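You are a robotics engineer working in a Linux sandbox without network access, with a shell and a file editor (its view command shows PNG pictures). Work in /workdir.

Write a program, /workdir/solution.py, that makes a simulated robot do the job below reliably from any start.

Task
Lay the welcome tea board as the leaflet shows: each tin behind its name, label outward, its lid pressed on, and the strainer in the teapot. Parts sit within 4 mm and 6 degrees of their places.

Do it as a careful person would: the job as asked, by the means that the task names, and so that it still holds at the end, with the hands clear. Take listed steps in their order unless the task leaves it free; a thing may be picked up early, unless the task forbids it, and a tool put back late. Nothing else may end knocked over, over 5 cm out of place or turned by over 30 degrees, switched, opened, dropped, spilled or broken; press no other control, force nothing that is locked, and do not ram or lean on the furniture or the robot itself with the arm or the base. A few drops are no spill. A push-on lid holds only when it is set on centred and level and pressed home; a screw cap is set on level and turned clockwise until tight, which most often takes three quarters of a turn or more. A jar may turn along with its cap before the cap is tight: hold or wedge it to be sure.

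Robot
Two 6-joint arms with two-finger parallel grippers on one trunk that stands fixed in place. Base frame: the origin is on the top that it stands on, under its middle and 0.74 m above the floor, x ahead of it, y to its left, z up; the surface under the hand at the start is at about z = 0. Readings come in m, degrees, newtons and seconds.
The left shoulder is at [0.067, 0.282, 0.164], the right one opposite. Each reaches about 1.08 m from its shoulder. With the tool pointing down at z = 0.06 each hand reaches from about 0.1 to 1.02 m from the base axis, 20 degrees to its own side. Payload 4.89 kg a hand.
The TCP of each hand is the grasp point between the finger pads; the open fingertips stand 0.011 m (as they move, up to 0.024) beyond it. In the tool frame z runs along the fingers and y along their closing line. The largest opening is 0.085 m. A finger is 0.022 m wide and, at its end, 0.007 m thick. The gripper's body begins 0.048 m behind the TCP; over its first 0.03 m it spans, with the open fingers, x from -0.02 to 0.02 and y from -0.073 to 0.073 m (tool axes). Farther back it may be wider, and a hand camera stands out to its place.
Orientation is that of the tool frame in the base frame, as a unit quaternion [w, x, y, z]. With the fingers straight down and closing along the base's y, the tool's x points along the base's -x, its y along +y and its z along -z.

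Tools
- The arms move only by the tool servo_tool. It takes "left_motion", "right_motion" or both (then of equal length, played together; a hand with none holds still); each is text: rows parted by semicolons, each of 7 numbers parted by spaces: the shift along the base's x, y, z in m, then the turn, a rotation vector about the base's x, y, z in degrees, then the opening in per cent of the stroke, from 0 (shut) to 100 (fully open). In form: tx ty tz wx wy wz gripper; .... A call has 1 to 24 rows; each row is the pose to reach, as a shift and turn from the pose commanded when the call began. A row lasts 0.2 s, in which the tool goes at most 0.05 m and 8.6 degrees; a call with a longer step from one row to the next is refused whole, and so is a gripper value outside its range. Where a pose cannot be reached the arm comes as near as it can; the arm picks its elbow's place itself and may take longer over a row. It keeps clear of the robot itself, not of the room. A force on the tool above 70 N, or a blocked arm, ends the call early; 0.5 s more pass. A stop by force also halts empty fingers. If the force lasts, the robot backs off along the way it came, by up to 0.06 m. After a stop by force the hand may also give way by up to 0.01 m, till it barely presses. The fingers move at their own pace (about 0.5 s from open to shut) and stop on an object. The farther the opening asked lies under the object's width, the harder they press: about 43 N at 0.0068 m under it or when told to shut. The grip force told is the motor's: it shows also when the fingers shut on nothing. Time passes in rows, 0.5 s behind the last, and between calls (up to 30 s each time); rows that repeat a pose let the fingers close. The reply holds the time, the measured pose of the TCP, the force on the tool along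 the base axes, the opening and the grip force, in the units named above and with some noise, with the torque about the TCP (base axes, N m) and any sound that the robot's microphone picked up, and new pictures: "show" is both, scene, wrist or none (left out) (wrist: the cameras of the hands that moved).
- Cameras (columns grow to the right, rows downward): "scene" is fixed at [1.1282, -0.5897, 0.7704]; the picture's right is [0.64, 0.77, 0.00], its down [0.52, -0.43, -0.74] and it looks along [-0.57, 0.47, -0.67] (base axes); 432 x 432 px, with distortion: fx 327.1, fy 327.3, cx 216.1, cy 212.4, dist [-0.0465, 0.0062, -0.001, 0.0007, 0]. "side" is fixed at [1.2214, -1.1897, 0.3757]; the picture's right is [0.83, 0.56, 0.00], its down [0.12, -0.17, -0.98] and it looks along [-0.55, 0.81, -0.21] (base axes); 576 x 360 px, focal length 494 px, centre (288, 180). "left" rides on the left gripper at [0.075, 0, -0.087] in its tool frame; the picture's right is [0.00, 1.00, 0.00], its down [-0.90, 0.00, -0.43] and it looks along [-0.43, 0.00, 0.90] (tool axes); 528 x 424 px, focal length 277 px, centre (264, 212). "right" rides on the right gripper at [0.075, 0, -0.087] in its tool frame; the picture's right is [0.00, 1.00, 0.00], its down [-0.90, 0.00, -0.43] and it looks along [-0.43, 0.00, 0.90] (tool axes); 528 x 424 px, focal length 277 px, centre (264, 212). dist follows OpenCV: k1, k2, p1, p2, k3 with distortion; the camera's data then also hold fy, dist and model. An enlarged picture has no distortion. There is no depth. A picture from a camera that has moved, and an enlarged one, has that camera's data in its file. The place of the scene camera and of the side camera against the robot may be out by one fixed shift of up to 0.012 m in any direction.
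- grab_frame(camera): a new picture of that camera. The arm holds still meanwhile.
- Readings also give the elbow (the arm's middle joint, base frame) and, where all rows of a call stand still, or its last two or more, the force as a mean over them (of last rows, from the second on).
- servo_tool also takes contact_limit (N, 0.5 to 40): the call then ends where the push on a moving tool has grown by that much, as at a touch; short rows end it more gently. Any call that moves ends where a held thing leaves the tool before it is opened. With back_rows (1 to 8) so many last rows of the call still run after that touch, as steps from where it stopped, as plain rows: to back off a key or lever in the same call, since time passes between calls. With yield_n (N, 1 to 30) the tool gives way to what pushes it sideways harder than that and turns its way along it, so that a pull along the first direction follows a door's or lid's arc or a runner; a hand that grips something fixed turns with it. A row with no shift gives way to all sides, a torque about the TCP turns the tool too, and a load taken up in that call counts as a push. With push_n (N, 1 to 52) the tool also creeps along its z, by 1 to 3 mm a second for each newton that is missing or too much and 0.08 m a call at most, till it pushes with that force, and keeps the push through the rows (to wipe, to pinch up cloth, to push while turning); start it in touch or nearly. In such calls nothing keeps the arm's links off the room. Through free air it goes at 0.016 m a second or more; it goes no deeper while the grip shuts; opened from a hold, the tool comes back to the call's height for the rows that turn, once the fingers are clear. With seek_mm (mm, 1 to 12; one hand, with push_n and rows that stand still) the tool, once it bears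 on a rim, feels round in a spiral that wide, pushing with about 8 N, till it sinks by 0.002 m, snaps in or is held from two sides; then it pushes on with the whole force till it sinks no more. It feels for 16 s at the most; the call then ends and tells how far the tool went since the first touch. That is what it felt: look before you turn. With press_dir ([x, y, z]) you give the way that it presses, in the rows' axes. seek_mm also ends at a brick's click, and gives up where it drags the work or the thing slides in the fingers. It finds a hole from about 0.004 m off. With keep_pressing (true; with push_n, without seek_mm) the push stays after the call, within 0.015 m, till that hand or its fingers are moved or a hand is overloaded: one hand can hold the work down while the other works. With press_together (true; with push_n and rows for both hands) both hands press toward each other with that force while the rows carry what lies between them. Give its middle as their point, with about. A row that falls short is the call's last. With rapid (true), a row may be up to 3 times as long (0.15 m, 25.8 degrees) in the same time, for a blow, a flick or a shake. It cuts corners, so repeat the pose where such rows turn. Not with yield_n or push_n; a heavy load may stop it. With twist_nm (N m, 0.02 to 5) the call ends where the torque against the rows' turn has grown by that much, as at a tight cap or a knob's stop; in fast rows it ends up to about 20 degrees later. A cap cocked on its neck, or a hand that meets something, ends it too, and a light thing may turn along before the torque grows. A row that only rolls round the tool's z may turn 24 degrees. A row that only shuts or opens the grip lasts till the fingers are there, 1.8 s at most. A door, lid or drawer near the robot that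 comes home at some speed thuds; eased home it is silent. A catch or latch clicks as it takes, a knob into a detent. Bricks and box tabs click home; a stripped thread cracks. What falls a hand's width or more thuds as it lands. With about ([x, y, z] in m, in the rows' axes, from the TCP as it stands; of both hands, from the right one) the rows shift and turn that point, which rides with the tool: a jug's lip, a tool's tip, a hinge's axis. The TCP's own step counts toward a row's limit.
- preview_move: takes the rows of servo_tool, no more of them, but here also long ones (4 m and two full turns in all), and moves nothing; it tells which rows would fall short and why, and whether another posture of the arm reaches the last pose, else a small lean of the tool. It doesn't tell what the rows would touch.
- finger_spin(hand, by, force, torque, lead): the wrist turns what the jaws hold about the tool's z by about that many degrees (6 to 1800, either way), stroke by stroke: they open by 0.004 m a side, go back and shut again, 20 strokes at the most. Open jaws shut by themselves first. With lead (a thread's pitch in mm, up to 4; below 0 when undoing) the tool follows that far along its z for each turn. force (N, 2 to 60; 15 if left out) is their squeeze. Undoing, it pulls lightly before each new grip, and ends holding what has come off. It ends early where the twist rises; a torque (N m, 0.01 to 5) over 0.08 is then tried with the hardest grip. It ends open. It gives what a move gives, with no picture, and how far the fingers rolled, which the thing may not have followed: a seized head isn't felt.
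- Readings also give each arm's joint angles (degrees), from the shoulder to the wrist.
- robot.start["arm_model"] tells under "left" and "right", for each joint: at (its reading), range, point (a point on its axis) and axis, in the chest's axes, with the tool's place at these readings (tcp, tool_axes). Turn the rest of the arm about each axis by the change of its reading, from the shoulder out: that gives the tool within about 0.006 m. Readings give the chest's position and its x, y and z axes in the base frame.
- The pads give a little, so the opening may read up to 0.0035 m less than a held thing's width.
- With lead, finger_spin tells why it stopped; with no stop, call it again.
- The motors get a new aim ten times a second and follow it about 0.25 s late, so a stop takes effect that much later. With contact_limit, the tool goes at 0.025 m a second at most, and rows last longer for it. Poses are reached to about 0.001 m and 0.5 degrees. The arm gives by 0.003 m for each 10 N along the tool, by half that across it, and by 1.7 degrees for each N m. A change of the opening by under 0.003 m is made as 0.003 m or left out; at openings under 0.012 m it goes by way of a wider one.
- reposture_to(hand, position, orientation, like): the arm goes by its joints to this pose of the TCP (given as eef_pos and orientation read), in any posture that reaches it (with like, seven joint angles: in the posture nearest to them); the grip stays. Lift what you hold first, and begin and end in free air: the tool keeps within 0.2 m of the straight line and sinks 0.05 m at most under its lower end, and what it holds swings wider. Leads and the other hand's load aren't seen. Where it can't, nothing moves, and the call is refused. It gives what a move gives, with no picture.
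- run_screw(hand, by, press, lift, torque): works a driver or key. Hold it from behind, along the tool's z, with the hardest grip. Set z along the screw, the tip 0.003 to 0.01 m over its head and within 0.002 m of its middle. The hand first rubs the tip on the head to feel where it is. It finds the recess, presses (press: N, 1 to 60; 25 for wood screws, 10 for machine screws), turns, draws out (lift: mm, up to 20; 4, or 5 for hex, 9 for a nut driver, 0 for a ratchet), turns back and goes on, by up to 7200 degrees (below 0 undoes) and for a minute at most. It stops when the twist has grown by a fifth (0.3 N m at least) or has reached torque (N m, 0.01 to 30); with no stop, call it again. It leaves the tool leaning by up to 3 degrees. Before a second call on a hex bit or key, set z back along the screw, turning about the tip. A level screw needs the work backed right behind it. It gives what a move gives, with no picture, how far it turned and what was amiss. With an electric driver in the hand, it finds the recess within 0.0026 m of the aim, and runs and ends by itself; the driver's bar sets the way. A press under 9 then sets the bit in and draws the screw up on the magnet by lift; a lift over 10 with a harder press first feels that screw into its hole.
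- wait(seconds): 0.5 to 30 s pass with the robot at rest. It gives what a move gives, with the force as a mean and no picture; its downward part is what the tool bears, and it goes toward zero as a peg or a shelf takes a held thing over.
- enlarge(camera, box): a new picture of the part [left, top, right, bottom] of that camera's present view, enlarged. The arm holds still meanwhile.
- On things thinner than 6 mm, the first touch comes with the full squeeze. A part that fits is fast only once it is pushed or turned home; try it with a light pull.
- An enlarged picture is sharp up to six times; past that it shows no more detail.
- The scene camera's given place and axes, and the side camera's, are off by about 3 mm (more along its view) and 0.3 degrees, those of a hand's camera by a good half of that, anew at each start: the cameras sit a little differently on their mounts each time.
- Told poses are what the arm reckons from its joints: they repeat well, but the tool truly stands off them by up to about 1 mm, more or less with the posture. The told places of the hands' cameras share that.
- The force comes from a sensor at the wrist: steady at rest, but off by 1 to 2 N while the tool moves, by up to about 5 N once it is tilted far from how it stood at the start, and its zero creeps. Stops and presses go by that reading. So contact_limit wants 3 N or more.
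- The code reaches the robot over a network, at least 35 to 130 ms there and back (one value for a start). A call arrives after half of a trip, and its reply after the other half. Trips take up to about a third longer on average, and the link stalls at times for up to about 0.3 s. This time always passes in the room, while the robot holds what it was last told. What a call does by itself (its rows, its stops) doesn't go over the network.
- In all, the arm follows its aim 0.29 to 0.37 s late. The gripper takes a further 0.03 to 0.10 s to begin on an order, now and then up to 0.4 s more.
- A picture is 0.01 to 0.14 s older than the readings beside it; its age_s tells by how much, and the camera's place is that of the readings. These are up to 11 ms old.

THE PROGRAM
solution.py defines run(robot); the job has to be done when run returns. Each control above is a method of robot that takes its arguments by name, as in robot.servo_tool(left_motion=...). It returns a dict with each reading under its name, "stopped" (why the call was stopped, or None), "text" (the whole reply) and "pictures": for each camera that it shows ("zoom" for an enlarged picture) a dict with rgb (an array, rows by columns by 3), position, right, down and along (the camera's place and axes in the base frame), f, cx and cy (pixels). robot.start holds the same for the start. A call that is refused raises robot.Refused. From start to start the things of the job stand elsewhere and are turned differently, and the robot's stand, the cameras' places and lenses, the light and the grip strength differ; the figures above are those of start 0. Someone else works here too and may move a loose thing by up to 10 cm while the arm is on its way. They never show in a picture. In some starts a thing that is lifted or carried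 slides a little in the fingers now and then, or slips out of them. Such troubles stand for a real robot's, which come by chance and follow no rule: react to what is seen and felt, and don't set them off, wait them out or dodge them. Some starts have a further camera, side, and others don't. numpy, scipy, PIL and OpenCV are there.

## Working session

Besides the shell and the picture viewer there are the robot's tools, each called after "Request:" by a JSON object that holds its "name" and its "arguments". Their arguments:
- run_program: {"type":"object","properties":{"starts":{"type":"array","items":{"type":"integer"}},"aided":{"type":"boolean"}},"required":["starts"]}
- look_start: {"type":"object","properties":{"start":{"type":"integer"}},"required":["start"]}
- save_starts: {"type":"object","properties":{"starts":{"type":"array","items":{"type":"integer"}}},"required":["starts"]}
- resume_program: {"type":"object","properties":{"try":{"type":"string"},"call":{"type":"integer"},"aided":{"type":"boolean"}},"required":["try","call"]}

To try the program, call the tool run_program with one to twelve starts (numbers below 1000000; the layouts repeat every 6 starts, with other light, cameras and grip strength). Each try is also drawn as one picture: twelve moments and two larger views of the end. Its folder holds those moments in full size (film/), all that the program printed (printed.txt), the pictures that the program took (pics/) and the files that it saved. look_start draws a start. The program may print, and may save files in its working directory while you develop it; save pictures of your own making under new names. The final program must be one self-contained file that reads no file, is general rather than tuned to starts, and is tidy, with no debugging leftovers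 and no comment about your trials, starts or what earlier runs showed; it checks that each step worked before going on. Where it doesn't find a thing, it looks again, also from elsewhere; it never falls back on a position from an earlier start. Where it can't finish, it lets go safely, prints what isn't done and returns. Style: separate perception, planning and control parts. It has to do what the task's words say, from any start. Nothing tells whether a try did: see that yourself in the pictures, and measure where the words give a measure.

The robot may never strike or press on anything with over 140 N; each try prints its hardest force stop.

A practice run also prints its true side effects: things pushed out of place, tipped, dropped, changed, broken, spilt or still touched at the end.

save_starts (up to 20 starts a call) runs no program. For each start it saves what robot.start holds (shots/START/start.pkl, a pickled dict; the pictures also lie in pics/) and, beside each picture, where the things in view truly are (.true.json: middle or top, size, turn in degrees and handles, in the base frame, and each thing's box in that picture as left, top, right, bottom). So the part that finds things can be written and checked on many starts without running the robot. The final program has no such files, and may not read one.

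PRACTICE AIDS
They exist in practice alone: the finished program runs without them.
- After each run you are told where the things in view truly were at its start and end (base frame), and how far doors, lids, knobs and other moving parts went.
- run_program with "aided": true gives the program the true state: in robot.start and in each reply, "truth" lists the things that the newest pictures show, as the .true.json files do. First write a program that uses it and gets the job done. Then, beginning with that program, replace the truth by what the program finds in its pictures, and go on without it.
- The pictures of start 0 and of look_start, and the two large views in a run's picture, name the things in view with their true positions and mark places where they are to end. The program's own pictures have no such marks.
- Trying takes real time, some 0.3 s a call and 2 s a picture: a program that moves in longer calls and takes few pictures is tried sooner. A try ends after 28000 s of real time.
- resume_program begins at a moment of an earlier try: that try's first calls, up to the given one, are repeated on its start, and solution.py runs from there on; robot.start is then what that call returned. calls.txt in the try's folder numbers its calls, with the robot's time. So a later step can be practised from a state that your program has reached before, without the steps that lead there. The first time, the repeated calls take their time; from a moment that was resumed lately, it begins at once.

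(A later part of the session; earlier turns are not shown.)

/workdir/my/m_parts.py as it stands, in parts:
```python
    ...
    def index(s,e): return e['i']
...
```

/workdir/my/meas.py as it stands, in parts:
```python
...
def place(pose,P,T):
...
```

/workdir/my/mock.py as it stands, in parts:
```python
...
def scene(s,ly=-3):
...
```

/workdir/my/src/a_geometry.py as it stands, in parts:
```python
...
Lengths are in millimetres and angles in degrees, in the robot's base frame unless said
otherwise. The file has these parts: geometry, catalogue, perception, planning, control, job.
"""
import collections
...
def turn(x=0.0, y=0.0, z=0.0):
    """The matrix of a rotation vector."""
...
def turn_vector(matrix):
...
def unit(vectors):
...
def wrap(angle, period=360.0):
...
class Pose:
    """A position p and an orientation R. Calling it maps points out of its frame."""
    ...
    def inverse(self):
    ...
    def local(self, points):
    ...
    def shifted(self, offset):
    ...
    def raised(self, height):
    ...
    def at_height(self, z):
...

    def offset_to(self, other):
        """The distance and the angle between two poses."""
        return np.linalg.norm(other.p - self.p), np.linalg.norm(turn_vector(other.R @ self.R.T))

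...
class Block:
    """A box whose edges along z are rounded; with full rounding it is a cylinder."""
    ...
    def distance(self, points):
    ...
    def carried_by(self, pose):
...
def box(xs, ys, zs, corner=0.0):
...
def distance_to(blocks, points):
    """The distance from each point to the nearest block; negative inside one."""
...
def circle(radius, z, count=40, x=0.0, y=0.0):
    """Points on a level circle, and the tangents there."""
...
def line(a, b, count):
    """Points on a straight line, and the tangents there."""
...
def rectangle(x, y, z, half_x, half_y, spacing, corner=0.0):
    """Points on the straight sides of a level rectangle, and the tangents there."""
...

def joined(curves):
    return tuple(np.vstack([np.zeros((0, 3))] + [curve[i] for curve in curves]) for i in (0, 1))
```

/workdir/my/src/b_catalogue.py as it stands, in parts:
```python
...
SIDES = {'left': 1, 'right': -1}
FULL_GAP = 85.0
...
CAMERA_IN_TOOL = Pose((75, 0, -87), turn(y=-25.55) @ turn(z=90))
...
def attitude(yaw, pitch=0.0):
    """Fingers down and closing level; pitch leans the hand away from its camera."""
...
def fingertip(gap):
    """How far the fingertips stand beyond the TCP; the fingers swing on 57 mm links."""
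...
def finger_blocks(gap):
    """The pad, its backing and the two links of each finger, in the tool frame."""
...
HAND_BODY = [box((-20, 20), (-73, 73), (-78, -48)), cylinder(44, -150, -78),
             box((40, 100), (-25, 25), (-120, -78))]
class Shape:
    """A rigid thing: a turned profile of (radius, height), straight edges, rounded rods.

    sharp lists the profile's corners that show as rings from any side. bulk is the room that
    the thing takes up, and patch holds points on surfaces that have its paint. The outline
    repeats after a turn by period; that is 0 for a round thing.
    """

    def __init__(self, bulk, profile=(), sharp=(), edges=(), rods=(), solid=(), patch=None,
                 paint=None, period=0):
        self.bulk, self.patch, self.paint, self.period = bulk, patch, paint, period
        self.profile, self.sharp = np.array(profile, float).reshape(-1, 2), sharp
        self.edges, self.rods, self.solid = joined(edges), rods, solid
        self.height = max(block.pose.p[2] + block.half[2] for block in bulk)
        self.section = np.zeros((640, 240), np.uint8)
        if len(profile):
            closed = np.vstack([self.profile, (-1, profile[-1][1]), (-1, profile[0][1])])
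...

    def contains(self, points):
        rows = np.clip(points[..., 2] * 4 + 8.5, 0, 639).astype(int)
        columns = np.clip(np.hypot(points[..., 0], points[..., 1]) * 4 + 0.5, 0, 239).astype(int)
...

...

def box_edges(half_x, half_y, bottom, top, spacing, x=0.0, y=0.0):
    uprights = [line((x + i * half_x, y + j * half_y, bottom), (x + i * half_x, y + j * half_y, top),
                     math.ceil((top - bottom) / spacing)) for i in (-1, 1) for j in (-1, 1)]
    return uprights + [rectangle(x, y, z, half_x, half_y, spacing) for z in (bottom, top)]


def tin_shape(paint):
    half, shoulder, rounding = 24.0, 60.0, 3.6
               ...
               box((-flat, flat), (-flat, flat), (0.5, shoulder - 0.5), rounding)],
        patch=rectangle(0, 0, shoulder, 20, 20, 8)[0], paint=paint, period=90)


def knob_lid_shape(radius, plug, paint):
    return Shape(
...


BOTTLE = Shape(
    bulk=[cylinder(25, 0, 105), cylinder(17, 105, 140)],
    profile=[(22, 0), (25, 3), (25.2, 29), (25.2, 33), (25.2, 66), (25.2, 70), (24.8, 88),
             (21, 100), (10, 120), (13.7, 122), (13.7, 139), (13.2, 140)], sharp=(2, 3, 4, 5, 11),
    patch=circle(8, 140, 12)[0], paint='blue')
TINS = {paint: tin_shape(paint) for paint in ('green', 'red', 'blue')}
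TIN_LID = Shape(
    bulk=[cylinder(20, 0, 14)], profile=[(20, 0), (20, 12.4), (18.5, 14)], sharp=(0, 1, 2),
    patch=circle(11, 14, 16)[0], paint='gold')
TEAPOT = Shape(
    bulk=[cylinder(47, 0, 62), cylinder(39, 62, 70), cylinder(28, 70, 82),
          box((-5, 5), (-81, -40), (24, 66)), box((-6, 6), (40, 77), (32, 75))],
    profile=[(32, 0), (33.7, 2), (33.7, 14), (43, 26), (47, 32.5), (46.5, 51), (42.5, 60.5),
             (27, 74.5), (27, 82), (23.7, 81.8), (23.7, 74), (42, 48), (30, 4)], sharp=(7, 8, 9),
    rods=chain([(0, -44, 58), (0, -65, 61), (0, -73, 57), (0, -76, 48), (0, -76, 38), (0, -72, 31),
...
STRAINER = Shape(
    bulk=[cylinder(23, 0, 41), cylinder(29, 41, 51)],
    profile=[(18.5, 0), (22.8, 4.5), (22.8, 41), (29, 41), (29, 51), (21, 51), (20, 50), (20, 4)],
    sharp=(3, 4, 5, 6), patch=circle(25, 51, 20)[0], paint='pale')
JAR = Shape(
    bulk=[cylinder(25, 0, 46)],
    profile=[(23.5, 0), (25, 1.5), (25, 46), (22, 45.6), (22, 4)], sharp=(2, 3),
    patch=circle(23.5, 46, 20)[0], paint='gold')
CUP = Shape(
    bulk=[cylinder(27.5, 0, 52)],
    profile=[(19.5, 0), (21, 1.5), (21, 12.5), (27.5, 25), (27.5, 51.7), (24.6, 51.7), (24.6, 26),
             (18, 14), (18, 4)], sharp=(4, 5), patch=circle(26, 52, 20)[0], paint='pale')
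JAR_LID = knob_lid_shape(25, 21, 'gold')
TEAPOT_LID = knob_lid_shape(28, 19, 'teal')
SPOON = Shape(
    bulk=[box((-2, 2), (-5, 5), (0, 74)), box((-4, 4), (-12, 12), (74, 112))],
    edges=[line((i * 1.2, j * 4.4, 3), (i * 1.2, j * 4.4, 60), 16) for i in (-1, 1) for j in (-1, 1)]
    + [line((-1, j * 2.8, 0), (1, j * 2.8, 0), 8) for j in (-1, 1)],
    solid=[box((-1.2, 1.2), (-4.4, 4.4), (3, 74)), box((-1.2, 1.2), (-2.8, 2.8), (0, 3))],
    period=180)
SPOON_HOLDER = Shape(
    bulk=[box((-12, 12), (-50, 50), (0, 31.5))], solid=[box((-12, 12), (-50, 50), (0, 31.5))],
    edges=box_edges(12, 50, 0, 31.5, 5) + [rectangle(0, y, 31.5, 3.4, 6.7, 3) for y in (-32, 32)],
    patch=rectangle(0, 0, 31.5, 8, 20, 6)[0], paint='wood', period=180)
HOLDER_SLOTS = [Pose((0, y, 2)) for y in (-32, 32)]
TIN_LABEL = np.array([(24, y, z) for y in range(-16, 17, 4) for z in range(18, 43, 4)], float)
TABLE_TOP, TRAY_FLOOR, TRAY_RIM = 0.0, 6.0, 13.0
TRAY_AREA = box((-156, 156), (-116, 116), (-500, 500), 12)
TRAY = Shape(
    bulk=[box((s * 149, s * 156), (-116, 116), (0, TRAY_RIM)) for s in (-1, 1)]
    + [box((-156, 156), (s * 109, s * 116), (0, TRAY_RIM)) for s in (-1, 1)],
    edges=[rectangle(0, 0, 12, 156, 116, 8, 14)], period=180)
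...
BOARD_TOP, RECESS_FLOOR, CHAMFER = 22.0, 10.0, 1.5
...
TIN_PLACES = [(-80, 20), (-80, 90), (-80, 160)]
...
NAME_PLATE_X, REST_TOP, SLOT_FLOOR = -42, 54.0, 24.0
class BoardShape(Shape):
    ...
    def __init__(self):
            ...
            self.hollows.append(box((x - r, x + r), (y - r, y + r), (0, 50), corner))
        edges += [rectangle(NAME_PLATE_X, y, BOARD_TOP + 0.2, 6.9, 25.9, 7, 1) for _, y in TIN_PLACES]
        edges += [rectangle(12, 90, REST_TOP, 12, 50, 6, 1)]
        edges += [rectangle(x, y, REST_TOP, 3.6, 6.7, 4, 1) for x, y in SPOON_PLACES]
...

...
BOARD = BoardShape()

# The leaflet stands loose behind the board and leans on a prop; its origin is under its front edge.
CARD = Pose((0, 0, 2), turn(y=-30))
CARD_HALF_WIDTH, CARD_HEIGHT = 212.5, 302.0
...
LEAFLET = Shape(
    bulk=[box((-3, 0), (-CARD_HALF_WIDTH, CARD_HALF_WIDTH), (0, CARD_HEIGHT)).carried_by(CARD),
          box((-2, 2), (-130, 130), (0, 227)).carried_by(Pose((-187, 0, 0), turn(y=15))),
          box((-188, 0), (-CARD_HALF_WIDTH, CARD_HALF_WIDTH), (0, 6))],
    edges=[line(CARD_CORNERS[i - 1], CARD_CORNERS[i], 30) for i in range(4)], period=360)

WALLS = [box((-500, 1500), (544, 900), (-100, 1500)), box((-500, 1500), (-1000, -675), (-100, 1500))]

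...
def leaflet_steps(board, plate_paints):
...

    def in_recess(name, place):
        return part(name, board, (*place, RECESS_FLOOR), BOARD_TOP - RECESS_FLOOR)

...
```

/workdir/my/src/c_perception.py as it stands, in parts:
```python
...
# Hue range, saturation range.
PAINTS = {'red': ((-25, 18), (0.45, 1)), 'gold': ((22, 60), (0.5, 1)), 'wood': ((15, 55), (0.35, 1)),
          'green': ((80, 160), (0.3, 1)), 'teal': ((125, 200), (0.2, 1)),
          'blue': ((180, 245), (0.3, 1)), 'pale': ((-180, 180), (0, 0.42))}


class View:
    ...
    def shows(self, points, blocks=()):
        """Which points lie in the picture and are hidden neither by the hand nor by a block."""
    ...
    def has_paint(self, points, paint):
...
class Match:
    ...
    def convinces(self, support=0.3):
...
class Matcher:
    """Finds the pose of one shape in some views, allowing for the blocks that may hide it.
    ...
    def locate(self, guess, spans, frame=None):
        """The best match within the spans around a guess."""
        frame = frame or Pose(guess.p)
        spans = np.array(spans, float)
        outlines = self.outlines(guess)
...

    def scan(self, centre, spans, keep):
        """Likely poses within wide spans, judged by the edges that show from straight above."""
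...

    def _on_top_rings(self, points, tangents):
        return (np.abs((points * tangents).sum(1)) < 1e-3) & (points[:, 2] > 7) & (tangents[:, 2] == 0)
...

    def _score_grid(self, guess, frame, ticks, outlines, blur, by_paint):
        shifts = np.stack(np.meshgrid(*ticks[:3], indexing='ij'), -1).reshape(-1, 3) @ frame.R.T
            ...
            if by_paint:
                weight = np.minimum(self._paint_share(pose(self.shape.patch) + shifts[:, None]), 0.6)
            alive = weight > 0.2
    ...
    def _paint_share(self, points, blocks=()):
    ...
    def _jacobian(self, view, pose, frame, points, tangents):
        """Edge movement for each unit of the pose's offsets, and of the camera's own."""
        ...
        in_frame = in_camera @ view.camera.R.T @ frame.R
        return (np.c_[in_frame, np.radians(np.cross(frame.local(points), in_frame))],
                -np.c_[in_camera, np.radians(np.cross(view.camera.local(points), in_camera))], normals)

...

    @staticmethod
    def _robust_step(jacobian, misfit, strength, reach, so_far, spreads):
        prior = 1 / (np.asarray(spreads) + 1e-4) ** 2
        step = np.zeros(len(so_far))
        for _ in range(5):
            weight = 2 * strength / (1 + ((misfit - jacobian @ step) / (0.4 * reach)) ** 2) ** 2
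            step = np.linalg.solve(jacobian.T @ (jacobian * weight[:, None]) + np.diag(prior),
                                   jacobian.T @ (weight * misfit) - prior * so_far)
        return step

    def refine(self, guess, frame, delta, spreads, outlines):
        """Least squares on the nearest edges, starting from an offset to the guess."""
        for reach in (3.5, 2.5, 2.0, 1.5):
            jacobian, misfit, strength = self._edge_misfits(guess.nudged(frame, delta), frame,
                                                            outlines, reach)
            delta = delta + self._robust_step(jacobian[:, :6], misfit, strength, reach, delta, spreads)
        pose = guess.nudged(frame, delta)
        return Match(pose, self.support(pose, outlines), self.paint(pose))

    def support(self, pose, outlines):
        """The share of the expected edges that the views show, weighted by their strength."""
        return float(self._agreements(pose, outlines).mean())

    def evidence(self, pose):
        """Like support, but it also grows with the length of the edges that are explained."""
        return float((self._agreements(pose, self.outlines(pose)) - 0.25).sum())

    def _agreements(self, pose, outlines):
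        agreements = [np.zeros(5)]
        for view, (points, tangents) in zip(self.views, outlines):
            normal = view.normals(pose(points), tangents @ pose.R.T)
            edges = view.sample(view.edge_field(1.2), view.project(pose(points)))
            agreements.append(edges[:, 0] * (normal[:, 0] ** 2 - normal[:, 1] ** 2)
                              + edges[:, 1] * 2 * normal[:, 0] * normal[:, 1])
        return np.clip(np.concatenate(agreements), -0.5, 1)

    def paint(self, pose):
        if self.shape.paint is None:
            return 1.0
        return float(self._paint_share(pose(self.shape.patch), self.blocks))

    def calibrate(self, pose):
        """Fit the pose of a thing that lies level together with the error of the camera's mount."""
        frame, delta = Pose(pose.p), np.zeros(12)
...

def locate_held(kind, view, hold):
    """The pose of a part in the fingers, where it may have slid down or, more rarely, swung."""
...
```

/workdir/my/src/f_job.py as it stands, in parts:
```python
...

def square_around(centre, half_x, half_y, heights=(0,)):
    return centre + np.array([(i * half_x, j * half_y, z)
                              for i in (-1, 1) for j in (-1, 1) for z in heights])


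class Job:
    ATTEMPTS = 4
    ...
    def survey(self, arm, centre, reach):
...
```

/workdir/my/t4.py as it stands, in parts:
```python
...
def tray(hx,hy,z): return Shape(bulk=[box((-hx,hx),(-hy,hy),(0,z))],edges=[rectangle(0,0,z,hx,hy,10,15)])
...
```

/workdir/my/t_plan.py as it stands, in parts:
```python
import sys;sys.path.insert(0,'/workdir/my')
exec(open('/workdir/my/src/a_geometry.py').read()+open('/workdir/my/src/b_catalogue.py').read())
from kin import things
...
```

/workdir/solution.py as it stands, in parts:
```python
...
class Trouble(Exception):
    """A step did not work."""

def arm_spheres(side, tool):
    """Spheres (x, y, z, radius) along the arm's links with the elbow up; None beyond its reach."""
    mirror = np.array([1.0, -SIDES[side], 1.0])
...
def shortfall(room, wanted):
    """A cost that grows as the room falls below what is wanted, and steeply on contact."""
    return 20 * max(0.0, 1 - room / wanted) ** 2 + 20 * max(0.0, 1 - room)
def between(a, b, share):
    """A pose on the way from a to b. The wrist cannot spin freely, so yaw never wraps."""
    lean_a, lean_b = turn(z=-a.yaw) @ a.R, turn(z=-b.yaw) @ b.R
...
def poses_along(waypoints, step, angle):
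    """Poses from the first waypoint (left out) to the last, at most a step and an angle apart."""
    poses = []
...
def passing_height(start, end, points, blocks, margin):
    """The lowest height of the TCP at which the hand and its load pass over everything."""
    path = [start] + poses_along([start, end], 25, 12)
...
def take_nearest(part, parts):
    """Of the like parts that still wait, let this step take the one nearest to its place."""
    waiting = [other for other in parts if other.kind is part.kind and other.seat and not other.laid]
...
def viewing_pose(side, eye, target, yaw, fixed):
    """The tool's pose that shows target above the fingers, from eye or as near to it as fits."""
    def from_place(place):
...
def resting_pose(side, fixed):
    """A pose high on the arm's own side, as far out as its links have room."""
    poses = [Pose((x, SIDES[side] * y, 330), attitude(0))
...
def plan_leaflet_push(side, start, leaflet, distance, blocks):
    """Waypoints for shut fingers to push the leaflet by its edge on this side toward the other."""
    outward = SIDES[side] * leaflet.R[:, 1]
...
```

```bash
cd /workdir/my; cp -r src src_v1; python3 - <<'E'
f='src/a_geometry.py';s=open(f).read()
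s=s.replace('''otherwise. The file has these parts: geometry, catalogue, perception, planning, control, job.''','''otherwise. The file has these parts: geometry, catalogue, perception, planning, control,
looking around, and the job itself.''')
s=s.replace('''    def offset_to(self, other):''','''    def spun(self, angle):
        """This pose turned about its own z."""
        return Pose(self.p, self.R @ turn(z=angle))

    def offset_to(self, other):''')
s=s.replace('''def joined(curves):''','''def square_around(centre, half_x, half_y, heights=(0,)):
    return centre + np.array([(i * half_x, j * half_y, z)
                              for i in (-1, 1) for j in (-1, 1) for z in heights])


def joined(curves):''')
open(f,'w').write(s)

f='src/b_catalogue.py';s=open(f).read()
def rep(a,b):
    global s
    assert s.count(a)==1,(a,s.count(a));s=s.replace(a,b)
rep('''    the thing takes up, and patch holds points on surfaces that have its paint. The outline
    repeats after a turn by period; that is 0 for a round thing.''','''    the thing takes up, and patch holds points at which its paint shows. The outline repeats
    after a turn by period; that is 0 for a round thing.''')
rep('''        self.section = np.zeros''','''        self.middle = np.array([0, 0, self.height / 2])
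        self.section = np.zeros''')
rep('''    def contains(self, points):
        rows =''','''    @functools.cached_property
    def skin(self):
        return np.vstack([block.skin(10) for block in self.bulk])

    def resting(self, R, spot):
        """The pose in which the thing, turned by R, rests with its middle over a spot."""
        pose = Pose(spot - R @ self.middle, R)
        return pose.raised(spot[2] - pose(self.skin)[:, 2].min())

    def tumbles(self):
        """A grid of the orientations, other than upright, in which the thing may come to rest."""
        step = min(15, 800 / self.height)
        rolls = range(0, self.period, 30) if self.period and len(self.profile) else [0]
        for tilt in range(15, 181, 15):
            count = max(1, round(360 * math.sin(math.radians(tilt)) / step))
            for azimuth, roll in itertools.product(np.arange(count) * 360 / count, rolls):
                yield turn(z=azimuth) @ turn(y=tilt) @ turn(z=roll)

    def contains(self, points):
        rows =''')
rep('''    uprights = [line((x + i * half_x, y + j * half_y, bottom), (x + i * half_x, y + j * half_y, top),
                     math.ceil((top - bottom) / spacing)) for i in (-1, 1) for j in (-1, 1)]
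    return uprights + [rectangle(x, y, z, half_x, half_y, spacing) for z in (bottom, top)]''',
'''    uprights = [line((x, y, bottom), (x, y, top), math.ceil((top - bottom) / spacing))
                for x in (-half_x, half_x) for y in (-half_y, half_y)]
    return uprights + [rectangle(0, 0, z, half_x, half_y, spacing) for z in (bottom, top)]''')
rep('def box_edges(half_x, half_y, bottom, top, spacing, x=0.0, y=0.0):','def box_edges(half_x, half_y, bottom, top, spacing):')
rep('patch=rectangle(0, 0, shoulder, 20, 20, 8)[0]','patch=rectangle(0, 0, shoulder - 3, 20, 20, 8)[0]')
rep('patch=circle(8, 140, 12)[0]','patch=circle(8, 134, 12)[0]')
rep('patch=circle(11, 14, 16)[0]','patch=circle(11, 11, 16)[0]')
rep('patch=circle(25, 51, 20)[0]','patch=circle(25, 48, 20)[0]')
rep('patch=circle(23.5, 46, 20)[0]','patch=circle(23.5, 42, 20)[0]')
rep('patch=circle(26, 52, 20)[0]','patch=circle(26, 48, 20)[0]')
rep('''def knob_lid_shape(''','''def spoon_shape():
    ring, tangents = circle(1, 0, 24)
    upright = np.array([(0, 11.5, 0), (0, 0, 18), (0, 0, 0)])
    edges = [(ring @ upright + (0, 0, 94), unit(tangents @ upright))]
    edges += [line((x, y, 3), (x, y, 72), 16) for x in (-1.2, 1.2) for y in (-4.4, 4.4)]
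    edges += [line((-1, y, 0), (1, y, 0), 8) for y in (-2.8, 2.8)]
    return Shape(
        bulk=[box((-2, 2), (-5, 5), (0, 74)), box((-4, 4), (-12, 12), (74, 112))], edges=edges,
        solid=[box((-1.2, 1.2), (-4.4, 4.4), (3, 74)), box((-1.2, 1.2), (-2.8, 2.8), (0, 3))],
        period=180)


def knob_lid_shape(''')
i=s.index('SPOON = Shape(');j=s.index('SPOON_HOLDER = ')
s=s[:i]+'SPOON = spoon_shape()\n'+s[j:]
rep('''        edges += [rectangle(NAME_PLATE_X, y, BOARD_TOP + 0.2, 6.9, 25.9, 7, 1) for _, y in TIN_PLACES]''','''        edges += [rectangle(NAME_PLATE_X, y, BOARD_TOP + 0.2, 6.9, 25.9, 7, 1)
                  for _, y in TIN_PLACES]''')
rep("# The leaflet stands loose behind the board and leans on a prop; its origin is under its front edge.","# The leaflet stands loose behind the board and leans on a prop; its origin is under its low edge.")
i=s.index('WALLS = [')
s=s[:i]+'''# The furniture of the work place.
TABLE = box((-500, 715), (-1000, 538), (-100, TABLE_TOP))
SIDE_WALL = box((-500, 1500), (538, 900), (-100, 1500))
PILLAR = box((-500, 224), (-1000, -610), (-100, 1500))
RACKS = box((310, 600), (-1000, -660), (TABLE_TOP, 130))
WALLS = [SIDE_WALL, PILLAR]


@dataclass(frozen=True, eq=False)
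class Grip:
    """A way to hold a shape.

    width is the gap of the pads on it, tips the fingertips' height above its base and slack the
    room on each side of the open fingers. yaws lists the hand's yaws against the shape. Pads on
    flat faces square the shape up.
    """
    shape: Shape
    width: float
    tips: float
    slack: float
    yaws: tuple = tuple(range(0, 360, 15))
    flat: bool = False

    @property
    def opening(self):
        return self.width + 2 * self.slack

    @property
    def overlap(self):
        """How far the shape may slide down before it leaves the fingers."""
        return self.shape.height - self.tips

    @property
    def loose_yaw(self):
        """Whether the shape's yaw in the fingers matters and has to be seen."""
        return self.shape.period > 0 and not self.flat


TIN_NAMES = {'green': 'sencha tin', 'red': 'breakfast tin', 'blue': 'jasmine tin'}
GRIPS = {
    'bottle': Grip(BOTTLE, 27.4, 118, 10),
    **{TIN_NAMES[paint]: Grip(shape, 48, 30, 6, (0, 90, 180, 270), flat=True)
       for paint, shape in TINS.items()},
    'tin lid': Grip(TIN_LID, 40, 5, 4),
    'teapot': Grip(TEAPOT, 54, 74.5, 7, (90, 270)),
    'strainer': Grip(STRAINER, 58, 38, 7),
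    'cup': Grip(CUP, 55, 35, 6),
    'sugar jar': Grip(JAR, 50, 26, 6),
    'jar lid': Grip(JAR_LID, 17.6, 15.5, 8),
    'teapot lid': Grip(TEAPOT_LID, 17.6, 15.5, 8),
    'spoon': Grip(SPOON, 4.5, 62, 9, (90, 270), flat=True)}
SPOON_BY_ITS_EDGES = Grip(SPOON, 8.8, 42, 6, (0, 180), flat=True)


@dataclass(eq=False)
class Thing:
    """Something on the table. seat is its pose on the thing that carries it, None if unknown."""
    name: str
    shape: Shape
    seat: Pose = None
    carrier: 'Thing' = None
    last_seen: np.ndarray = None

    @property
    def pose(self):
        return self.carrier.pose @ self.seat if self.carrier else self.seat

    @property
    def middle(self):
        return self.pose(self.shape.middle)

    def seen_at(self, pose):
        self.seat = self.carrier.pose.inverse() @ pose if self.carrier else pose

    def put(self, pose, carrier=None):
        self.carrier = carrier
        self.seen_at(pose)

    def blocks(self):
        return self.shape.blocks_at(self.pose) if self.seat else []

    def corners(self, margin):
        """Points that enclose the thing with a margin."""
        return np.vstack([Block(block.pose, block.half + margin).skin(1000)
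                          for block in self.blocks()])


@dataclass(eq=False)
class Part(Thing):
    """A part to be laid at place on support. It sinks in by entry, and may have to snap on."""
    support: Thing = None
    place: Pose = None
    entry: float = 0.0
    snaps: bool = False
    snapped: bool = False
    label_seen: bool = False

    @property
    def goal(self):
        return self.support.pose @ self.place

    @property
    def fallen(self):
        return self.pose.tilt > 40

    @property
    def grip(self):
        return SPOON_BY_ITS_EDGES if self.shape is SPOON and self.fallen else GRIPS[self.name]

    @property
    def facing_known(self):
        return self.label_seen or self.shape not in TINS.values()

    @property
    def spins(self):
        """The turns about its axis that leave the part as good in its place."""
        return (0, 180) if self.shape is SPOON else (0,) if self.shape.period else range(0, 360, 15)

    @property
    def in_place(self):
        if not (self.seat and self.support.seat and self.facing_known):
            return False
        off = self.goal.inverse() @ self.pose
        yaw = min(abs(wrap(off.yaw - spin)) for spin in self.spins) if self.shape.period else 0
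        return np.linalg.norm(off.p) < 4 and max(off.tilt, yaw) < 6

    @property
    def laid(self):
        return self.in_place and (self.snapped or not self.snaps)


def leaflet_steps(board, plate_paints):
    """The parts in the leaflet's order; plate_paints tells which name stands before each tin."""
    def part(name, support, place, entry, snaps=False):
        return Part(name, GRIPS[name].shape, support=support, place=Pose(place), entry=entry,
                    snaps=snaps)
'''+s[s.index('\n    def in_recess('):]
rep('''    def resting(self, R, spot):''','''    def blocks_at(self, pose):
        return [block.carried_by(pose) for block in self.bulk]

    def resting(self, R, spot):''')
open(f,'w').write(s)

f='src/c_perception.py';s=open(f).read()
rep('''PAINTS = {'red': ((-25, 18), (0.45, 1)), 'gold': ((22, 60), (0.5, 1)), 'wood': ((15, 55), (0.35, 1)),
          'green': ((80, 160), (0.3, 1)), 'teal': ((125, 200), (0.2, 1)),
          'blue': ((180, 245), (0.3, 1)), 'pale': ((-180, 180), (0, 0.42))}''','''PAINTS = {'red': ((-25, 18), (0.45, 1)), 'gold': ((22, 60), (0.5, 1)),
          'wood': ((15, 55), (0.35, 1)), 'green': ((80, 160), (0.3, 1)),
          'teal': ((125, 200), (0.2, 1)), 'blue': ((180, 245), (0.3, 1)),
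          'pale': ((-180, 180), (0, 0.42))}''')
rep("        frame = frame or Pose(guess.p)\n","        frame = frame or Pose(guess(self.shape.middle))\n")
i=s.index('    def _on_top_rings');j=s.index('    def _score_grid')
s=s[:i]+'''    @staticmethod
    def _on_top_rings(points, tangents):
        on_ring = (np.abs((points * tangents).sum(1)) < 1e-3) & (tangents[:, 2] == 0)
        return on_ring & (points[:, 2] > 7)

    def scan_tumbled(self, centre, reach, keep):
        """Likely poses around a point of a thing that leans or has fallen over."""
        across = np.arange(-reach, reach + 1, 5)
        ticks = [across, across, [TRAY_FLOOR / 2, BOARD_TOP - 2], [0], [0], [0]]
        found = []
        for R in self.shape.tumbles():
            pose = self.shape.resting(R, centre * (1, 1, 0))
            outlines = [self.shape.outline(pose.local(view.camera.p)) for view in self.views]
            scores = self._score_grid(pose, Pose(), ticks, self._thinned(outlines, 70), 3.0,
                                      self.shape.paint is not None)
            found += [(score, pose.shifted(delta[:3]))
                      for score, delta in self._peaks(scores, ticks, 3)]
        best = []
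        for _, pose in sorted(found, key=lambda pair: -pair[0]):
            near = sum(math.dist(pose(self.shape.middle), other(self.shape.middle)) < 25
                       for other in best)
            if near < 4 and len(best) < keep:
                best.append(pose)
        return best

    def sweep(self, guess, frame, spans, outlines, keep, by_paint=False):
        """Try a grid of poses, then finer grids around the best; gives their offsets."""
        outlines = self._thinned(outlines, 160)
        rates = np.max([np.sqrt((self._jacobian(view, guess, frame, *outline)[0] ** 2).mean(0))
                        for view, outline in zip(self.views, outlines) if len(outline[0])], 0)
        count = sum(len(points) for points, _ in outlines)

        def best_on_grid(centre, spans, keep, budget):
            for pixels in self.PIXEL_STEPS:
                halves = np.round(spans * rates / pixels).astype(int)
                if np.prod(2.0 * halves + 1) * count <= budget and np.prod(2 * halves[3:] + 1) < 130:
                    break
            ticks = [middle + np.linspace(-span, span, 2 * half + 1) * (half > 0)
                     for middle, span, half in zip(centre, spans, halves)]
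            scores = self._score_grid(guess, frame, ticks, outlines, 0.55 * pixels, by_paint)
            deltas = [delta for _, delta in self._peaks(scores, ticks, keep)]
            if pixels <= self.PIXEL_STEPS[1] or pixels == self.PIXEL_STEPS[-1] and keep == 1:
                return deltas
            finer = np.minimum(spans, pixels / (rates + 1e-9))
            return [best_on_grid(delta, finer, 1, budget)[0] for delta in deltas]

        return best_on_grid(np.zeros(6), spans, keep, 1.2e7 if spans[:2].max() > 60 else 2e6)

    @staticmethod
    def _thinned(outlines, count):
        return [tuple(part[::len(part) // count + 1] for part in outline) for outline in outlines]

    @staticmethod
    def _peaks(scores, ticks, keep):
        peaks = np.argwhere(scores == maximum_filter(scores, 3))
        return [(scores[tuple(peak)], np.array([tick[i] for tick, i in zip(ticks, peak)]))
                for peak in peaks[np.argsort(-scores[tuple(peaks.T)])[:keep]]]

'''+s[j:]
rep(" or pixels == self.PIXEL_STEPS[-1] and keep == 1","")
rep(" and np.prod(2 * halves[3:] + 1) < 130","")
rep('''                weight = np.minimum(self._paint_share(pose(self.shape.patch) + shifts[:, None]), 0.6)''','''                patches = pose(self.shape.patch) + shifts[:, None]
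                weight = np.minimum(self._paint_share(patches), 0.6)''')
rep('''        return (np.c_[in_frame, np.radians(np.cross(frame.local(points), in_frame))],
                -np.c_[in_camera, np.radians(np.cross(view.camera.local(points), in_camera))], normals)''','''        by_pose = np.c_[in_frame, np.radians(np.cross(frame.local(points), in_frame))]
        by_camera = -np.c_[in_camera, np.radians(np.cross(view.camera.local(points), in_camera))]
        return by_pose, by_camera, normals''')
rep('''            delta = delta + self._robust_step(jacobian[:, :6], misfit, strength, reach, delta, spreads)''','''            step = self._robust_step(jacobian[:, :6], misfit, strength, reach, delta, spreads)
            delta = delta + step''')
rep('"""Fit the pose of a thing that lies level together with the error of the camera\'s mount."""','"""Fit the pose of a level thing together with the error of the camera\'s mount."""')
i=s.index('def locate_held(')
s=s[:i]+'''def locate_gripped(grip, view, expected, blocks):
    """The pose of a part on which the fingers have just closed; they centre it between them."""
    frame = Pose(expected(grip.shape.middle), turn(z=view.tool.yaw))
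    spans = (5, 1.5, 0, 0, 0, 3 * grip.loose_yaw)
    return Matcher(grip.shape, [view], blocks).locate(expected, spans, frame)


def locate_held(grip, view, hold):
    """The pose of a part in the fingers, where it may have slid down or, more rarely, swung."""
    matcher, expected = Matcher(grip.shape, [view]), view.tool @ hold
    pads = Pose(view.tool((0, 0, 5)), turn(z=view.tool.yaw))
    yaw = 3 * grip.loose_yaw
    if grip.shape is SPOON:
        expected = matcher.locate(expected, (0, 2.5, 0, 3, 0, 0), pads).pose
    slid = max((expected.raised(-slide) for slide in np.arange(-9, grip.overlap, 1.5)),
               key=matcher.evidence)
    if grip.shape is SPOON:
        return matcher.locate(slid, (0, 1.5, 0, 2, 0, 0), pads)
    upright = matcher.locate(slid, (0, 1.5, 2, 0, 0, yaw), pads)
    swung = matcher.locate(upright.pose, (5, 1.5, 6, 3, 12, yaw), pads)
    return swung if swung.support > upright.support + 0.07 else upright


def plate_paints(views, board):
    """The paint of the name plate before each tin's place, which is the paint of its tin."""
    def share(place, paint):
        points = board(rectangle(NAME_PLATE_X, place[1], BOARD_TOP, 5.4, 24, 3)[0])
        return sum((view.has_paint(points, paint) & view.shows(points)).mean() for view in views)

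    return max(itertools.permutations(TINS), key=lambda paints: sum(map(share, TIN_PLACES, paints)))


def facing_label(views, shape, pose, blocks):
    """A tin's pose turned so that its x points out of the label; None if no view shows that."""
    faces = [pose.spun(angle) for angle in (0, 90, 180, 270)]
    bare = np.zeros(4)
    for i, face in enumerate(faces):
        points, votes = face(TIN_LABEL), []
        for view in views:
            if unit(view.camera.p - points.mean(0)) @ face.R[:, 0] > 0.2:
                votes += list(~view.has_paint(points, shape.paint)[view.shows(points, blocks)])
        bare[i] = np.mean(votes) if len(votes) > 20 else 0
    second, first = np.sort(bare)[-2:]
    return faces[bare.argmax()] if first > 0.55 and first > second + 0.25 else None


Survey = collections.namedtuple('Survey', 'views centre reach')
Sighting = collections.namedtuple('Sighting', 'match carrier')


class Scene:
    """What is known of the things on the table."""

    def __init__(self):
        self.board, self.leaflet = Thing('board', BOARD), Thing('leaflet', LEAFLET)
        self.holder = Thing('spoon holder', SPOON_HOLDER)
        self.trays = {side: Thing('tray', TRAY) for side in SIDES}
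        self.parts = []

    def blocks(self, *but):
        things = [self.board, self.leaflet, self.holder, *self.trays.values(), *self.parts]
        return [RACKS] + [block for thing in things if thing not in but for block in thing.blocks()]

    def fixed(self):
        """What stands high enough to meet an arm's links."""
        return WALLS + [RACKS] + self.leaflet.blocks()

    def level(self, point):
        """The height of the surface that a thing would stand on at a point."""
        spot = np.array([point[0], point[1], BOARD_TOP / 2])
        if self.board.seat and self.board.blocks()[0].distance(spot) < 0:
            in_recess = distance_to(BOARD.hollows, self.board.pose.local(spot) + (0, 0, 14)) < -15
            return RECESS_FLOOR if in_recess else BOARD_TOP
        areas = [TRAY_AREA.carried_by(tray.pose) for tray in self.trays.values() if tray.seat]
        return TRAY_FLOOR if distance_to(areas, spot) < 0 else TABLE_TOP

    def missing(self):
        return [thing for thing in [self.holder] + self.parts if thing.seat is None]

    def lose(self, thing):
        """Forget where a thing is, and all that it carries."""
        thing.last_seen = thing.middle
        for part in self.parts:
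            if part.carrier is thing:
                self.lose(part)
        thing.seat, thing.carrier, thing.label_seen = None, None, False

    def has_room(self, shape, pose, carrier=None):
        """Whether a shape at a pose would stay out of the things that are known."""
        others = self.blocks(self.board, carrier)
        cores = [block.pose.p for block in shape.blocks_at(pose)]
        return (distance_to(others, pose(shape.skin)).min() > -4
                and distance_to(others, np.array(cores)).min() > 0)

    # ---- Following things whose places are known

    def matcher(self, thing, views):
        near = [block for block in self.blocks(thing)
                if thing.seat is None or block.distance(thing.pose.p) < 300]
        return Matcher(thing.shape, views, near)

    def confirm(self, thing, views, spans, support=0.3):
        """Look for a thing close to where it is believed to be."""
        yaw_shows = thing.shape.period > 0 or thing.pose.tilt > 10
        spans = np.array(spans) * (1, 1, 1, 1, 1, yaw_shows)
        match = self.matcher(thing, views).locate(thing.pose, spans)
        if match.support >= support:
            thing.seen_at(match.pose)
        return match.support >= support

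    def confirm_board(self, views):
        return self.confirm(self.board, views, (5, 5, 0, 0, 0, 1.5), 0.35)

    def measure(self, part, views):
        """Fit a part in full to close views; it counts as upright unless they clearly deny that."""
        matcher = self.matcher(part, views)
        match = matcher.locate(part.pose, (6, 6, 8, 8, 8, 8))
        if match.pose.tilt < 15:
            middle = match.pose(part.shape.middle)
            guess = Pose.upright(*(middle - part.shape.middle), match.pose.yaw)
            upright = matcher.locate(guess, (3, 3, 4, 0, 0, 4 * (part.shape.period > 0)))
            if upright.support > match.support - 0.05:
                match = upright
        if match.convinces(0.42):
            part.seen_at(match.pose)
        return match.convinces(0.42)

    def well_in_view(self, thing, views):
        matcher = self.matcher(thing, views)
        shown = sum(len(points) for points, _ in matcher.outlines(thing.pose))
        whole = sum(len(thing.shape.outline(thing.pose.local(view.camera.p))[0]) for view in views)
        return shown > 0.55 * whole

    def recheck(self, views):
        """Follow the things that have shifted a little, and lose those that are gone."""
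        for thing in [self.holder] + self.parts:
            if thing.seat and self.well_in_view(thing, views):
                spans = (0,) * 6 if thing.shape is SPOON else (6, 6, 0, 0, 0, 6)
                if not self.confirm(thing, views, spans, 0.15 if thing.shape is SPOON else 0.33):
                    self.lose(thing)

    def read_labels(self, views):
        for tin in self.parts:
            if tin.seat and not tin.facing_known and not tin.fallen:
                pose = facing_label(views, tin.shape, tin.pose, self.blocks(tin))
                if pose:
                    tin.seen_at(pose)
                    tin.label_seen = True

    # ---- Finding things whose places are not known

    def find_fixture(self, thing, views, centre, spans, support):
        """Look for a large thing that stands on the table."""
        matcher = self.matcher(thing, views)
        best = max((matcher.locate(guess, (6, 6, 0, 0, 0, 2))
                    for guess in matcher.scan(centre, spans, 4)), key=lambda match: match.support)
        if best.convinces(support):
            thing.put(best.pose)
        return best.convinces(support)

    def standing(self, shape, count, survey):
        """The likeliest upright poses of a shape in a survey."""
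        matcher = Matcher(shape, survey.views, self.blocks())
        turns_in_scan = shape.period / 2 * (len(shape.profile) == 0)
        guesses = matcher.scan(Pose((*survey.centre[:2], TRAY_FLOOR)),
                               (survey.reach, survey.reach, 0, 0, 0, turns_in_scan), count + 2)
        spans = (5, 5, 0, 0, 0, 4 if turns_in_scan else shape.period / 2)
        return [matcher.locate(guess.at_height(self.level(guess.p)), spans) for guess in guesses]

    def tumbled(self, shape, survey):
        """The likeliest poses in a survey of a shape that does not stand upright."""
        matcher = Matcher(shape, survey.views, self.blocks())
        return [matcher.locate(guess, (4, 4, 8, 8, 8, 8))
                for guess in matcher.scan_tumbled(survey.centre, survey.reach, 16)]

    def in_holder(self, views):
        """How well each of the holder's slots seems to hold a spoon, the likelier one first."""
        matcher = Matcher(SPOON, views, self.blocks())
        matches = [matcher.locate(self.holder.pose @ slot, (0,) * 6) for slot in HOLDER_SLOTS]
        return sorted(matches, key=lambda match: -match.support)

    def find_standing(self, surveys):
        """Give each missing thing the best upright match of its shape that has room."""
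        missing = self.missing()
        shapes = collections.Counter(thing.shape for thing in missing if thing.shape is not SPOON)
        found = [(shape, match) for shape, count in shapes.items() for survey in surveys
                 for match in self.standing(shape, count, survey)]
        for shape, match in sorted(found, key=lambda pair: -pair[1].support):
            thing = next((thing for thing in self.missing() if thing.shape is shape), None)
            if thing and match.convinces(0.4) and self.has_room(shape, match.pose):
                thing.put(match.pose)
        views = [view for survey in surveys for view in survey.views]
        if self.holder in missing and self.holder.seat:
            spoons = [thing for thing in missing if thing.shape is SPOON]
            for spoon, match in zip(spoons, self.in_holder(views)):
                spoon.put(match.pose, self.holder)
        self.read_labels(views)

    def sightings(self, part, survey):
        """Where a survey may show a part, upright at first and then in any other way."""
        found = []
        if part.support.seat:
            matcher = Matcher(part.shape, survey.views, self.blocks())
            found.append(Sighting(matcher.locate(part.goal, (2, 2, 4, 0, 0, 0)), part.support))
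        if part.shape is not SPOON:
            found += [Sighting(match, None) for match in self.standing(part.shape, 2, survey)]
        elif self.holder.seat:
            found += [Sighting(match, self.holder) for match in self.in_holder(survey.views)]
        yield from self._likeliest(part, found, 0.52)
        found = [sighting for sighting in found if sighting.match.support < 0.52]
        found += [Sighting(match, None) for match in self.tumbled(part.shape, survey)]
        yield from self._likeliest(part, found, 0.3)

    def _likeliest(self, part, sightings, support):
        likely = [sighting for sighting in sightings if sighting.match.convinces(support)
                  and self.has_room(part.shape, sighting.match.pose, sighting.carrier)]
        return sorted(likely, key=lambda sighting: -sighting.match.support)[:3]
'''
open(f,'w').write(s)
E
cat > src/d_planning.py <<'E'


# ======================================================================================
# Planning: poses and paths that keep the hand and the arm's links clear
# ======================================================================================

class Trouble(Exception):
    """A step did not work."""


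def arm_spheres(side, tool):
    """Spheres (x, y, z, radius) along the arm's links with the elbow up; None beyond its reach."""
    mirror = np.array([1.0, -SIDES[side], 1.0])
    along, camera_side = tool.R[:, 2] * mirror, tool.R[:, 0] * mirror
    base, wrist = np.array([60.0, -420.0, 164.0]), tool.p * mirror - 242 * along
    dx, dy, _ = wrist - base
    if math.hypot(dx, dy) < 180:
        return None
    swing = math.atan2(dy, dx) - math.asin(134 / math.hypot(dx, dy))
    ahead, inward, up = turn(z=math.degrees(swing)).T
    knuckle = wrist - 100 * unit(np.cross(along, inward))
    out, rise = (knuckle - base) @ ahead, (knuckle - base) @ up
    span = math.hypot(out, rise)
    wrist_at_limit = abs(along @ inward) > 0.85 or camera_side @ unit(wrist - knuckle) > 0.97
    if wrist_at_limit or not 170 < span < 800:
        return None
    lean = math.atan2(out, rise) - math.acos((425 ** 2 + span ** 2 - 392 ** 2) / (850 * span))
    elbow = base + 425 * (ahead * math.sin(lean) + up * math.cos(lean))
    links = [(base + 38 * inward, base + 158 * inward, 60),
             (base + 138 * inward, elbow + 138 * inward, 52),
             (elbow + 27 * inward, elbow + 147 * inward, 55),
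             (elbow + 7 * inward, knuckle - 127 * inward, 40),
             (knuckle - 147 * inward, knuckle, 40), (knuckle, wrist, 42),
             (wrist, wrist + 100 * along, 42)]
    spheres = []
    for a, b, radius in links:
        centres = np.linspace(a, b, math.ceil(math.dist(a, b) / 25) + 1) * mirror
        spheres.append(np.c_[centres, np.full(len(centres), radius)])
    return np.vstack(spheres)


def arm_room(side, tool, blocks):
    spheres = arm_spheres(side, tool)
    if spheres is None:
        return -100.0
    return float((distance_to(blocks, spheres[:, :3]) - spheres[:, 3]).min())


BODY_POINTS = np.vstack([block.skin(22) for block in HAND_BODY])


@functools.lru_cache(maxsize=None)
def hand_points(gap):
    return np.vstack([block.skin(10) for block in finger_blocks(gap)] + [BODY_POINTS])


def hand_room(tool, points, blocks, above=-np.inf):
    """The room around points of the hand; those under a height count as if they were at it."""
    near = [block for block in blocks if block.distance(tool.p) < 220]
    return float(min(distance_to(near, np.maximum(tool(points), (-np.inf, -np.inf, above))).min(),
                     100))


def shortfall(room, wanted):
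    """A cost that grows as the room falls below what is wanted, and steeply on contact."""
    return 20 * max(0.0, 1 - room / wanted) ** 2 + 20 * max(0.0, 1 - room)


def lean_of(tool):
    """The angle between the fingers and straight down."""
    return 180 - tool.tilt


def change_of_lean(a, b):
    return turn_vector(turn(z=-b.yaw) @ b.R @ a.R.T @ turn(z=a.yaw))


def between(a, b, share):
    """A pose on the way from a to b. The wrist cannot spin freely, so yaw never wraps."""
    lean = turn(*(share * change_of_lean(a, b))) @ turn(z=-a.yaw) @ a.R
    return Pose(a.p + share * (b.p - a.p), turn(z=a.yaw + share * (b.yaw - a.yaw)) @ lean)


def poses_along(waypoints, step, angle):
    """Poses from the first waypoint (left out) to the last, at most a step and an angle apart."""
    poses = []
    for a, b in zip(waypoints, waypoints[1:]):
        rotation = math.hypot(b.yaw - a.yaw, *change_of_lean(a, b))
        count = math.ceil(max(math.dist(a.p, b.p) / step, rotation / angle, 0.01))
        poses += [between(a, b, (i + 1) / count) for i in range(count)]
    return poses


def passing_height(start, end, points, blocks, margin):
    """The lowest height of the TCP at which the hand and its load pass over everything."""
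    path = [start] + poses_along([start, end], 25, 12)
    swept = np.vstack([pose.at_height(0)(points) for pose in path])
    height = TRAY_RIM + margin - swept[:, 2].min()
    for block in blocks:
        if block.pose.tilt < 1:
            flat = np.c_[swept[:, :2], np.full(len(swept), block.pose.p[2])]
            over = block.distance(flat) < 12
            if over.any():
                top = block.pose.p[2] + block.half[2]
                height = max(height, top + margin - swept[over, 2].min())
    leaning = [block for block in blocks if block.pose.tilt >= 1]
    while distance_to(leaning, swept + (0, 0, height)).min() < 6 and height < 400:
        height += 15
    return height


def sides_for(point, goal_y=0.0):
    """The arms, with the handier one for a point first."""
    return sorted(SIDES, key=lambda side: -SIDES[side] * (point[1] + goal_y / 2 + 60))


def take_nearest(part, parts):
    """Of the like parts that still wait, let this step take the one nearest to its place."""
    waiting = [other for other in parts
               if other.name == part.name and other.seat and not other.in_place]
    nearest = min(waiting, key=lambda other: math.dist(other.pose.p, part.goal.p), default=part)
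    (part.seat, part.carrier), (nearest.seat, nearest.carrier) = (
        (nearest.seat, nearest.carrier), (part.seat, part.carrier))


def grasp_pose(grip, yaw, pitch):
    """The tool's pose, in a part's frame, with the pads centred on the part's axis."""
    tips = grip.tips + 7 * abs(math.sin(math.radians(pitch)))
    contact = min(grip.shape.height - tips, 30) / 2
    behind_tips = min(contact / (math.cos(math.radians(pitch)) + 1e-6), max(contact, 11))
    R = attitude(yaw, pitch)
    return Pose((0, 0, tips + contact) - R[:, 2] * (fingertip(grip.width) - behind_tips), R)


@dataclass
class Transfer:
    """How one arm moves a part: its pose in the tool frame, and its new seat on a carrier."""
    side: str
    part: Part
    grip: Grip
    hold: Pose
    seat: Pose
    carrier: Thing = None

    @property
    def target(self):
        return self.carrier.pose @ self.seat if self.carrier else self.seat

    def tool_for(self, pose):
        return pose @ self.hold.inverse()


class TransferPlanner:
    """Chooses how one arm takes a part and sets it down, by the room and the lean of the hand."""
    STEEPEST_TAKE, STEEPEST_IN_SIGHT, WORST_COST = 67, 25, 120

    def __init__(self, scene, part, side):
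        self.scene, self.part, self.side, self.grip = scene, part, side, part.grip
        self.blocks = scene.blocks(part) + WALLS
        self.points = hand_points(self.grip.opening)
        self.floor = scene.level(part.middle)
        self.costs = {}

    def to_its_place(self):
        """None if the part cannot go straight there. A spoon stands nowhere else."""
        part = self.part
        if part.shape is not SPOON and (part.fallen or not part.facing_known):
            return None
        steepest = 90 if part.shape is SPOON and part.fallen else self.STEEPEST_IN_SIGHT
        return self._best([part.place.spun(spin) for spin in part.spins], part.support, steepest)

    def to_a_free_spot(self):
        if self.part.shape is SPOON:
            return None
        return self._best([spot.spun(spin) for spot in self._free_spots(6)
                           for spin in range(0, 360, 30)], None, 91)

    def _free_spots(self, count):
        """Some level places on the table or a tray, roomy and near to the part."""
        radius = np.hypot(*self.part.shape.skin[:, :2].T).max()
        spots = np.array([(x, y, self.scene.level((x, y)))
                          for x in range(350, 676, 25) for y in range(-560, 461, 20)], float)
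        spots = spots[distance_to(self.blocks, spots + (0, 0, 4)) > radius + 8]
        merit = (np.minimum(distance_to(self.blocks, spots + (0, 0, 70)), 110)
                 - np.linalg.norm(spots - self.part.middle, axis=1) / 5)
        chosen = []
        for spot in spots[np.argsort(-merit)]:
            if len(chosen) < count and all(math.dist(spot, other.p) > 60 for other in chosen):
                chosen.append(Pose(spot))
        return chosen

    def _best(self, seats, carrier, steepest):
        best, least = None, self.WORST_COST
        for take in self._takes():
            if self._lean_cost(take) >= least or self._cost(take, self.floor) >= least:
                continue
            for seat in seats:
                transfer = Transfer(self.side, self.part, self.grip,
                                    take.inverse() @ self.part.pose, seat, carrier)
                give = transfer.tool_for(transfer.target)
                total = self._cost(take, self.floor) + abs(take.yaw - give.yaw) / 150
                if lean_of(give) > steepest or total + self._lean_cost(give) >= least:
                    continue
                total += self._cost(give, TABLE_TOP)
                if total < least:
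                    total += self._way_cost(take, give)
                if total < least:
                    best, least = transfer, total
        return best

    def _takes(self):
        """The tool's poses on the part, the steepest first; the fingertips stay on its floor."""
        pose = self.part.pose
        if not self.part.shape.period:
            x, y, _ = pose.R[:, 2]
            azimuth = math.degrees(math.atan2(y, x)) if pose.tilt > 1 else self.part.goal.yaw
            pose = Pose(pose.p, turn(z=azimuth) @ turn(y=pose.tilt))
        takes = [pose @ grasp_pose(self.grip, yaw, pitch)
                 for pitch in range(-90, 91, 6) for yaw in self.grip.yaws]
        tips = square_around(np.zeros(3), 11, self.grip.opening / 2, [fingertip(self.grip.opening)])
        return sorted((take.raised(max(0, self.floor - 2.5 - take(tips)[:, 2].min()))
                       for take in takes
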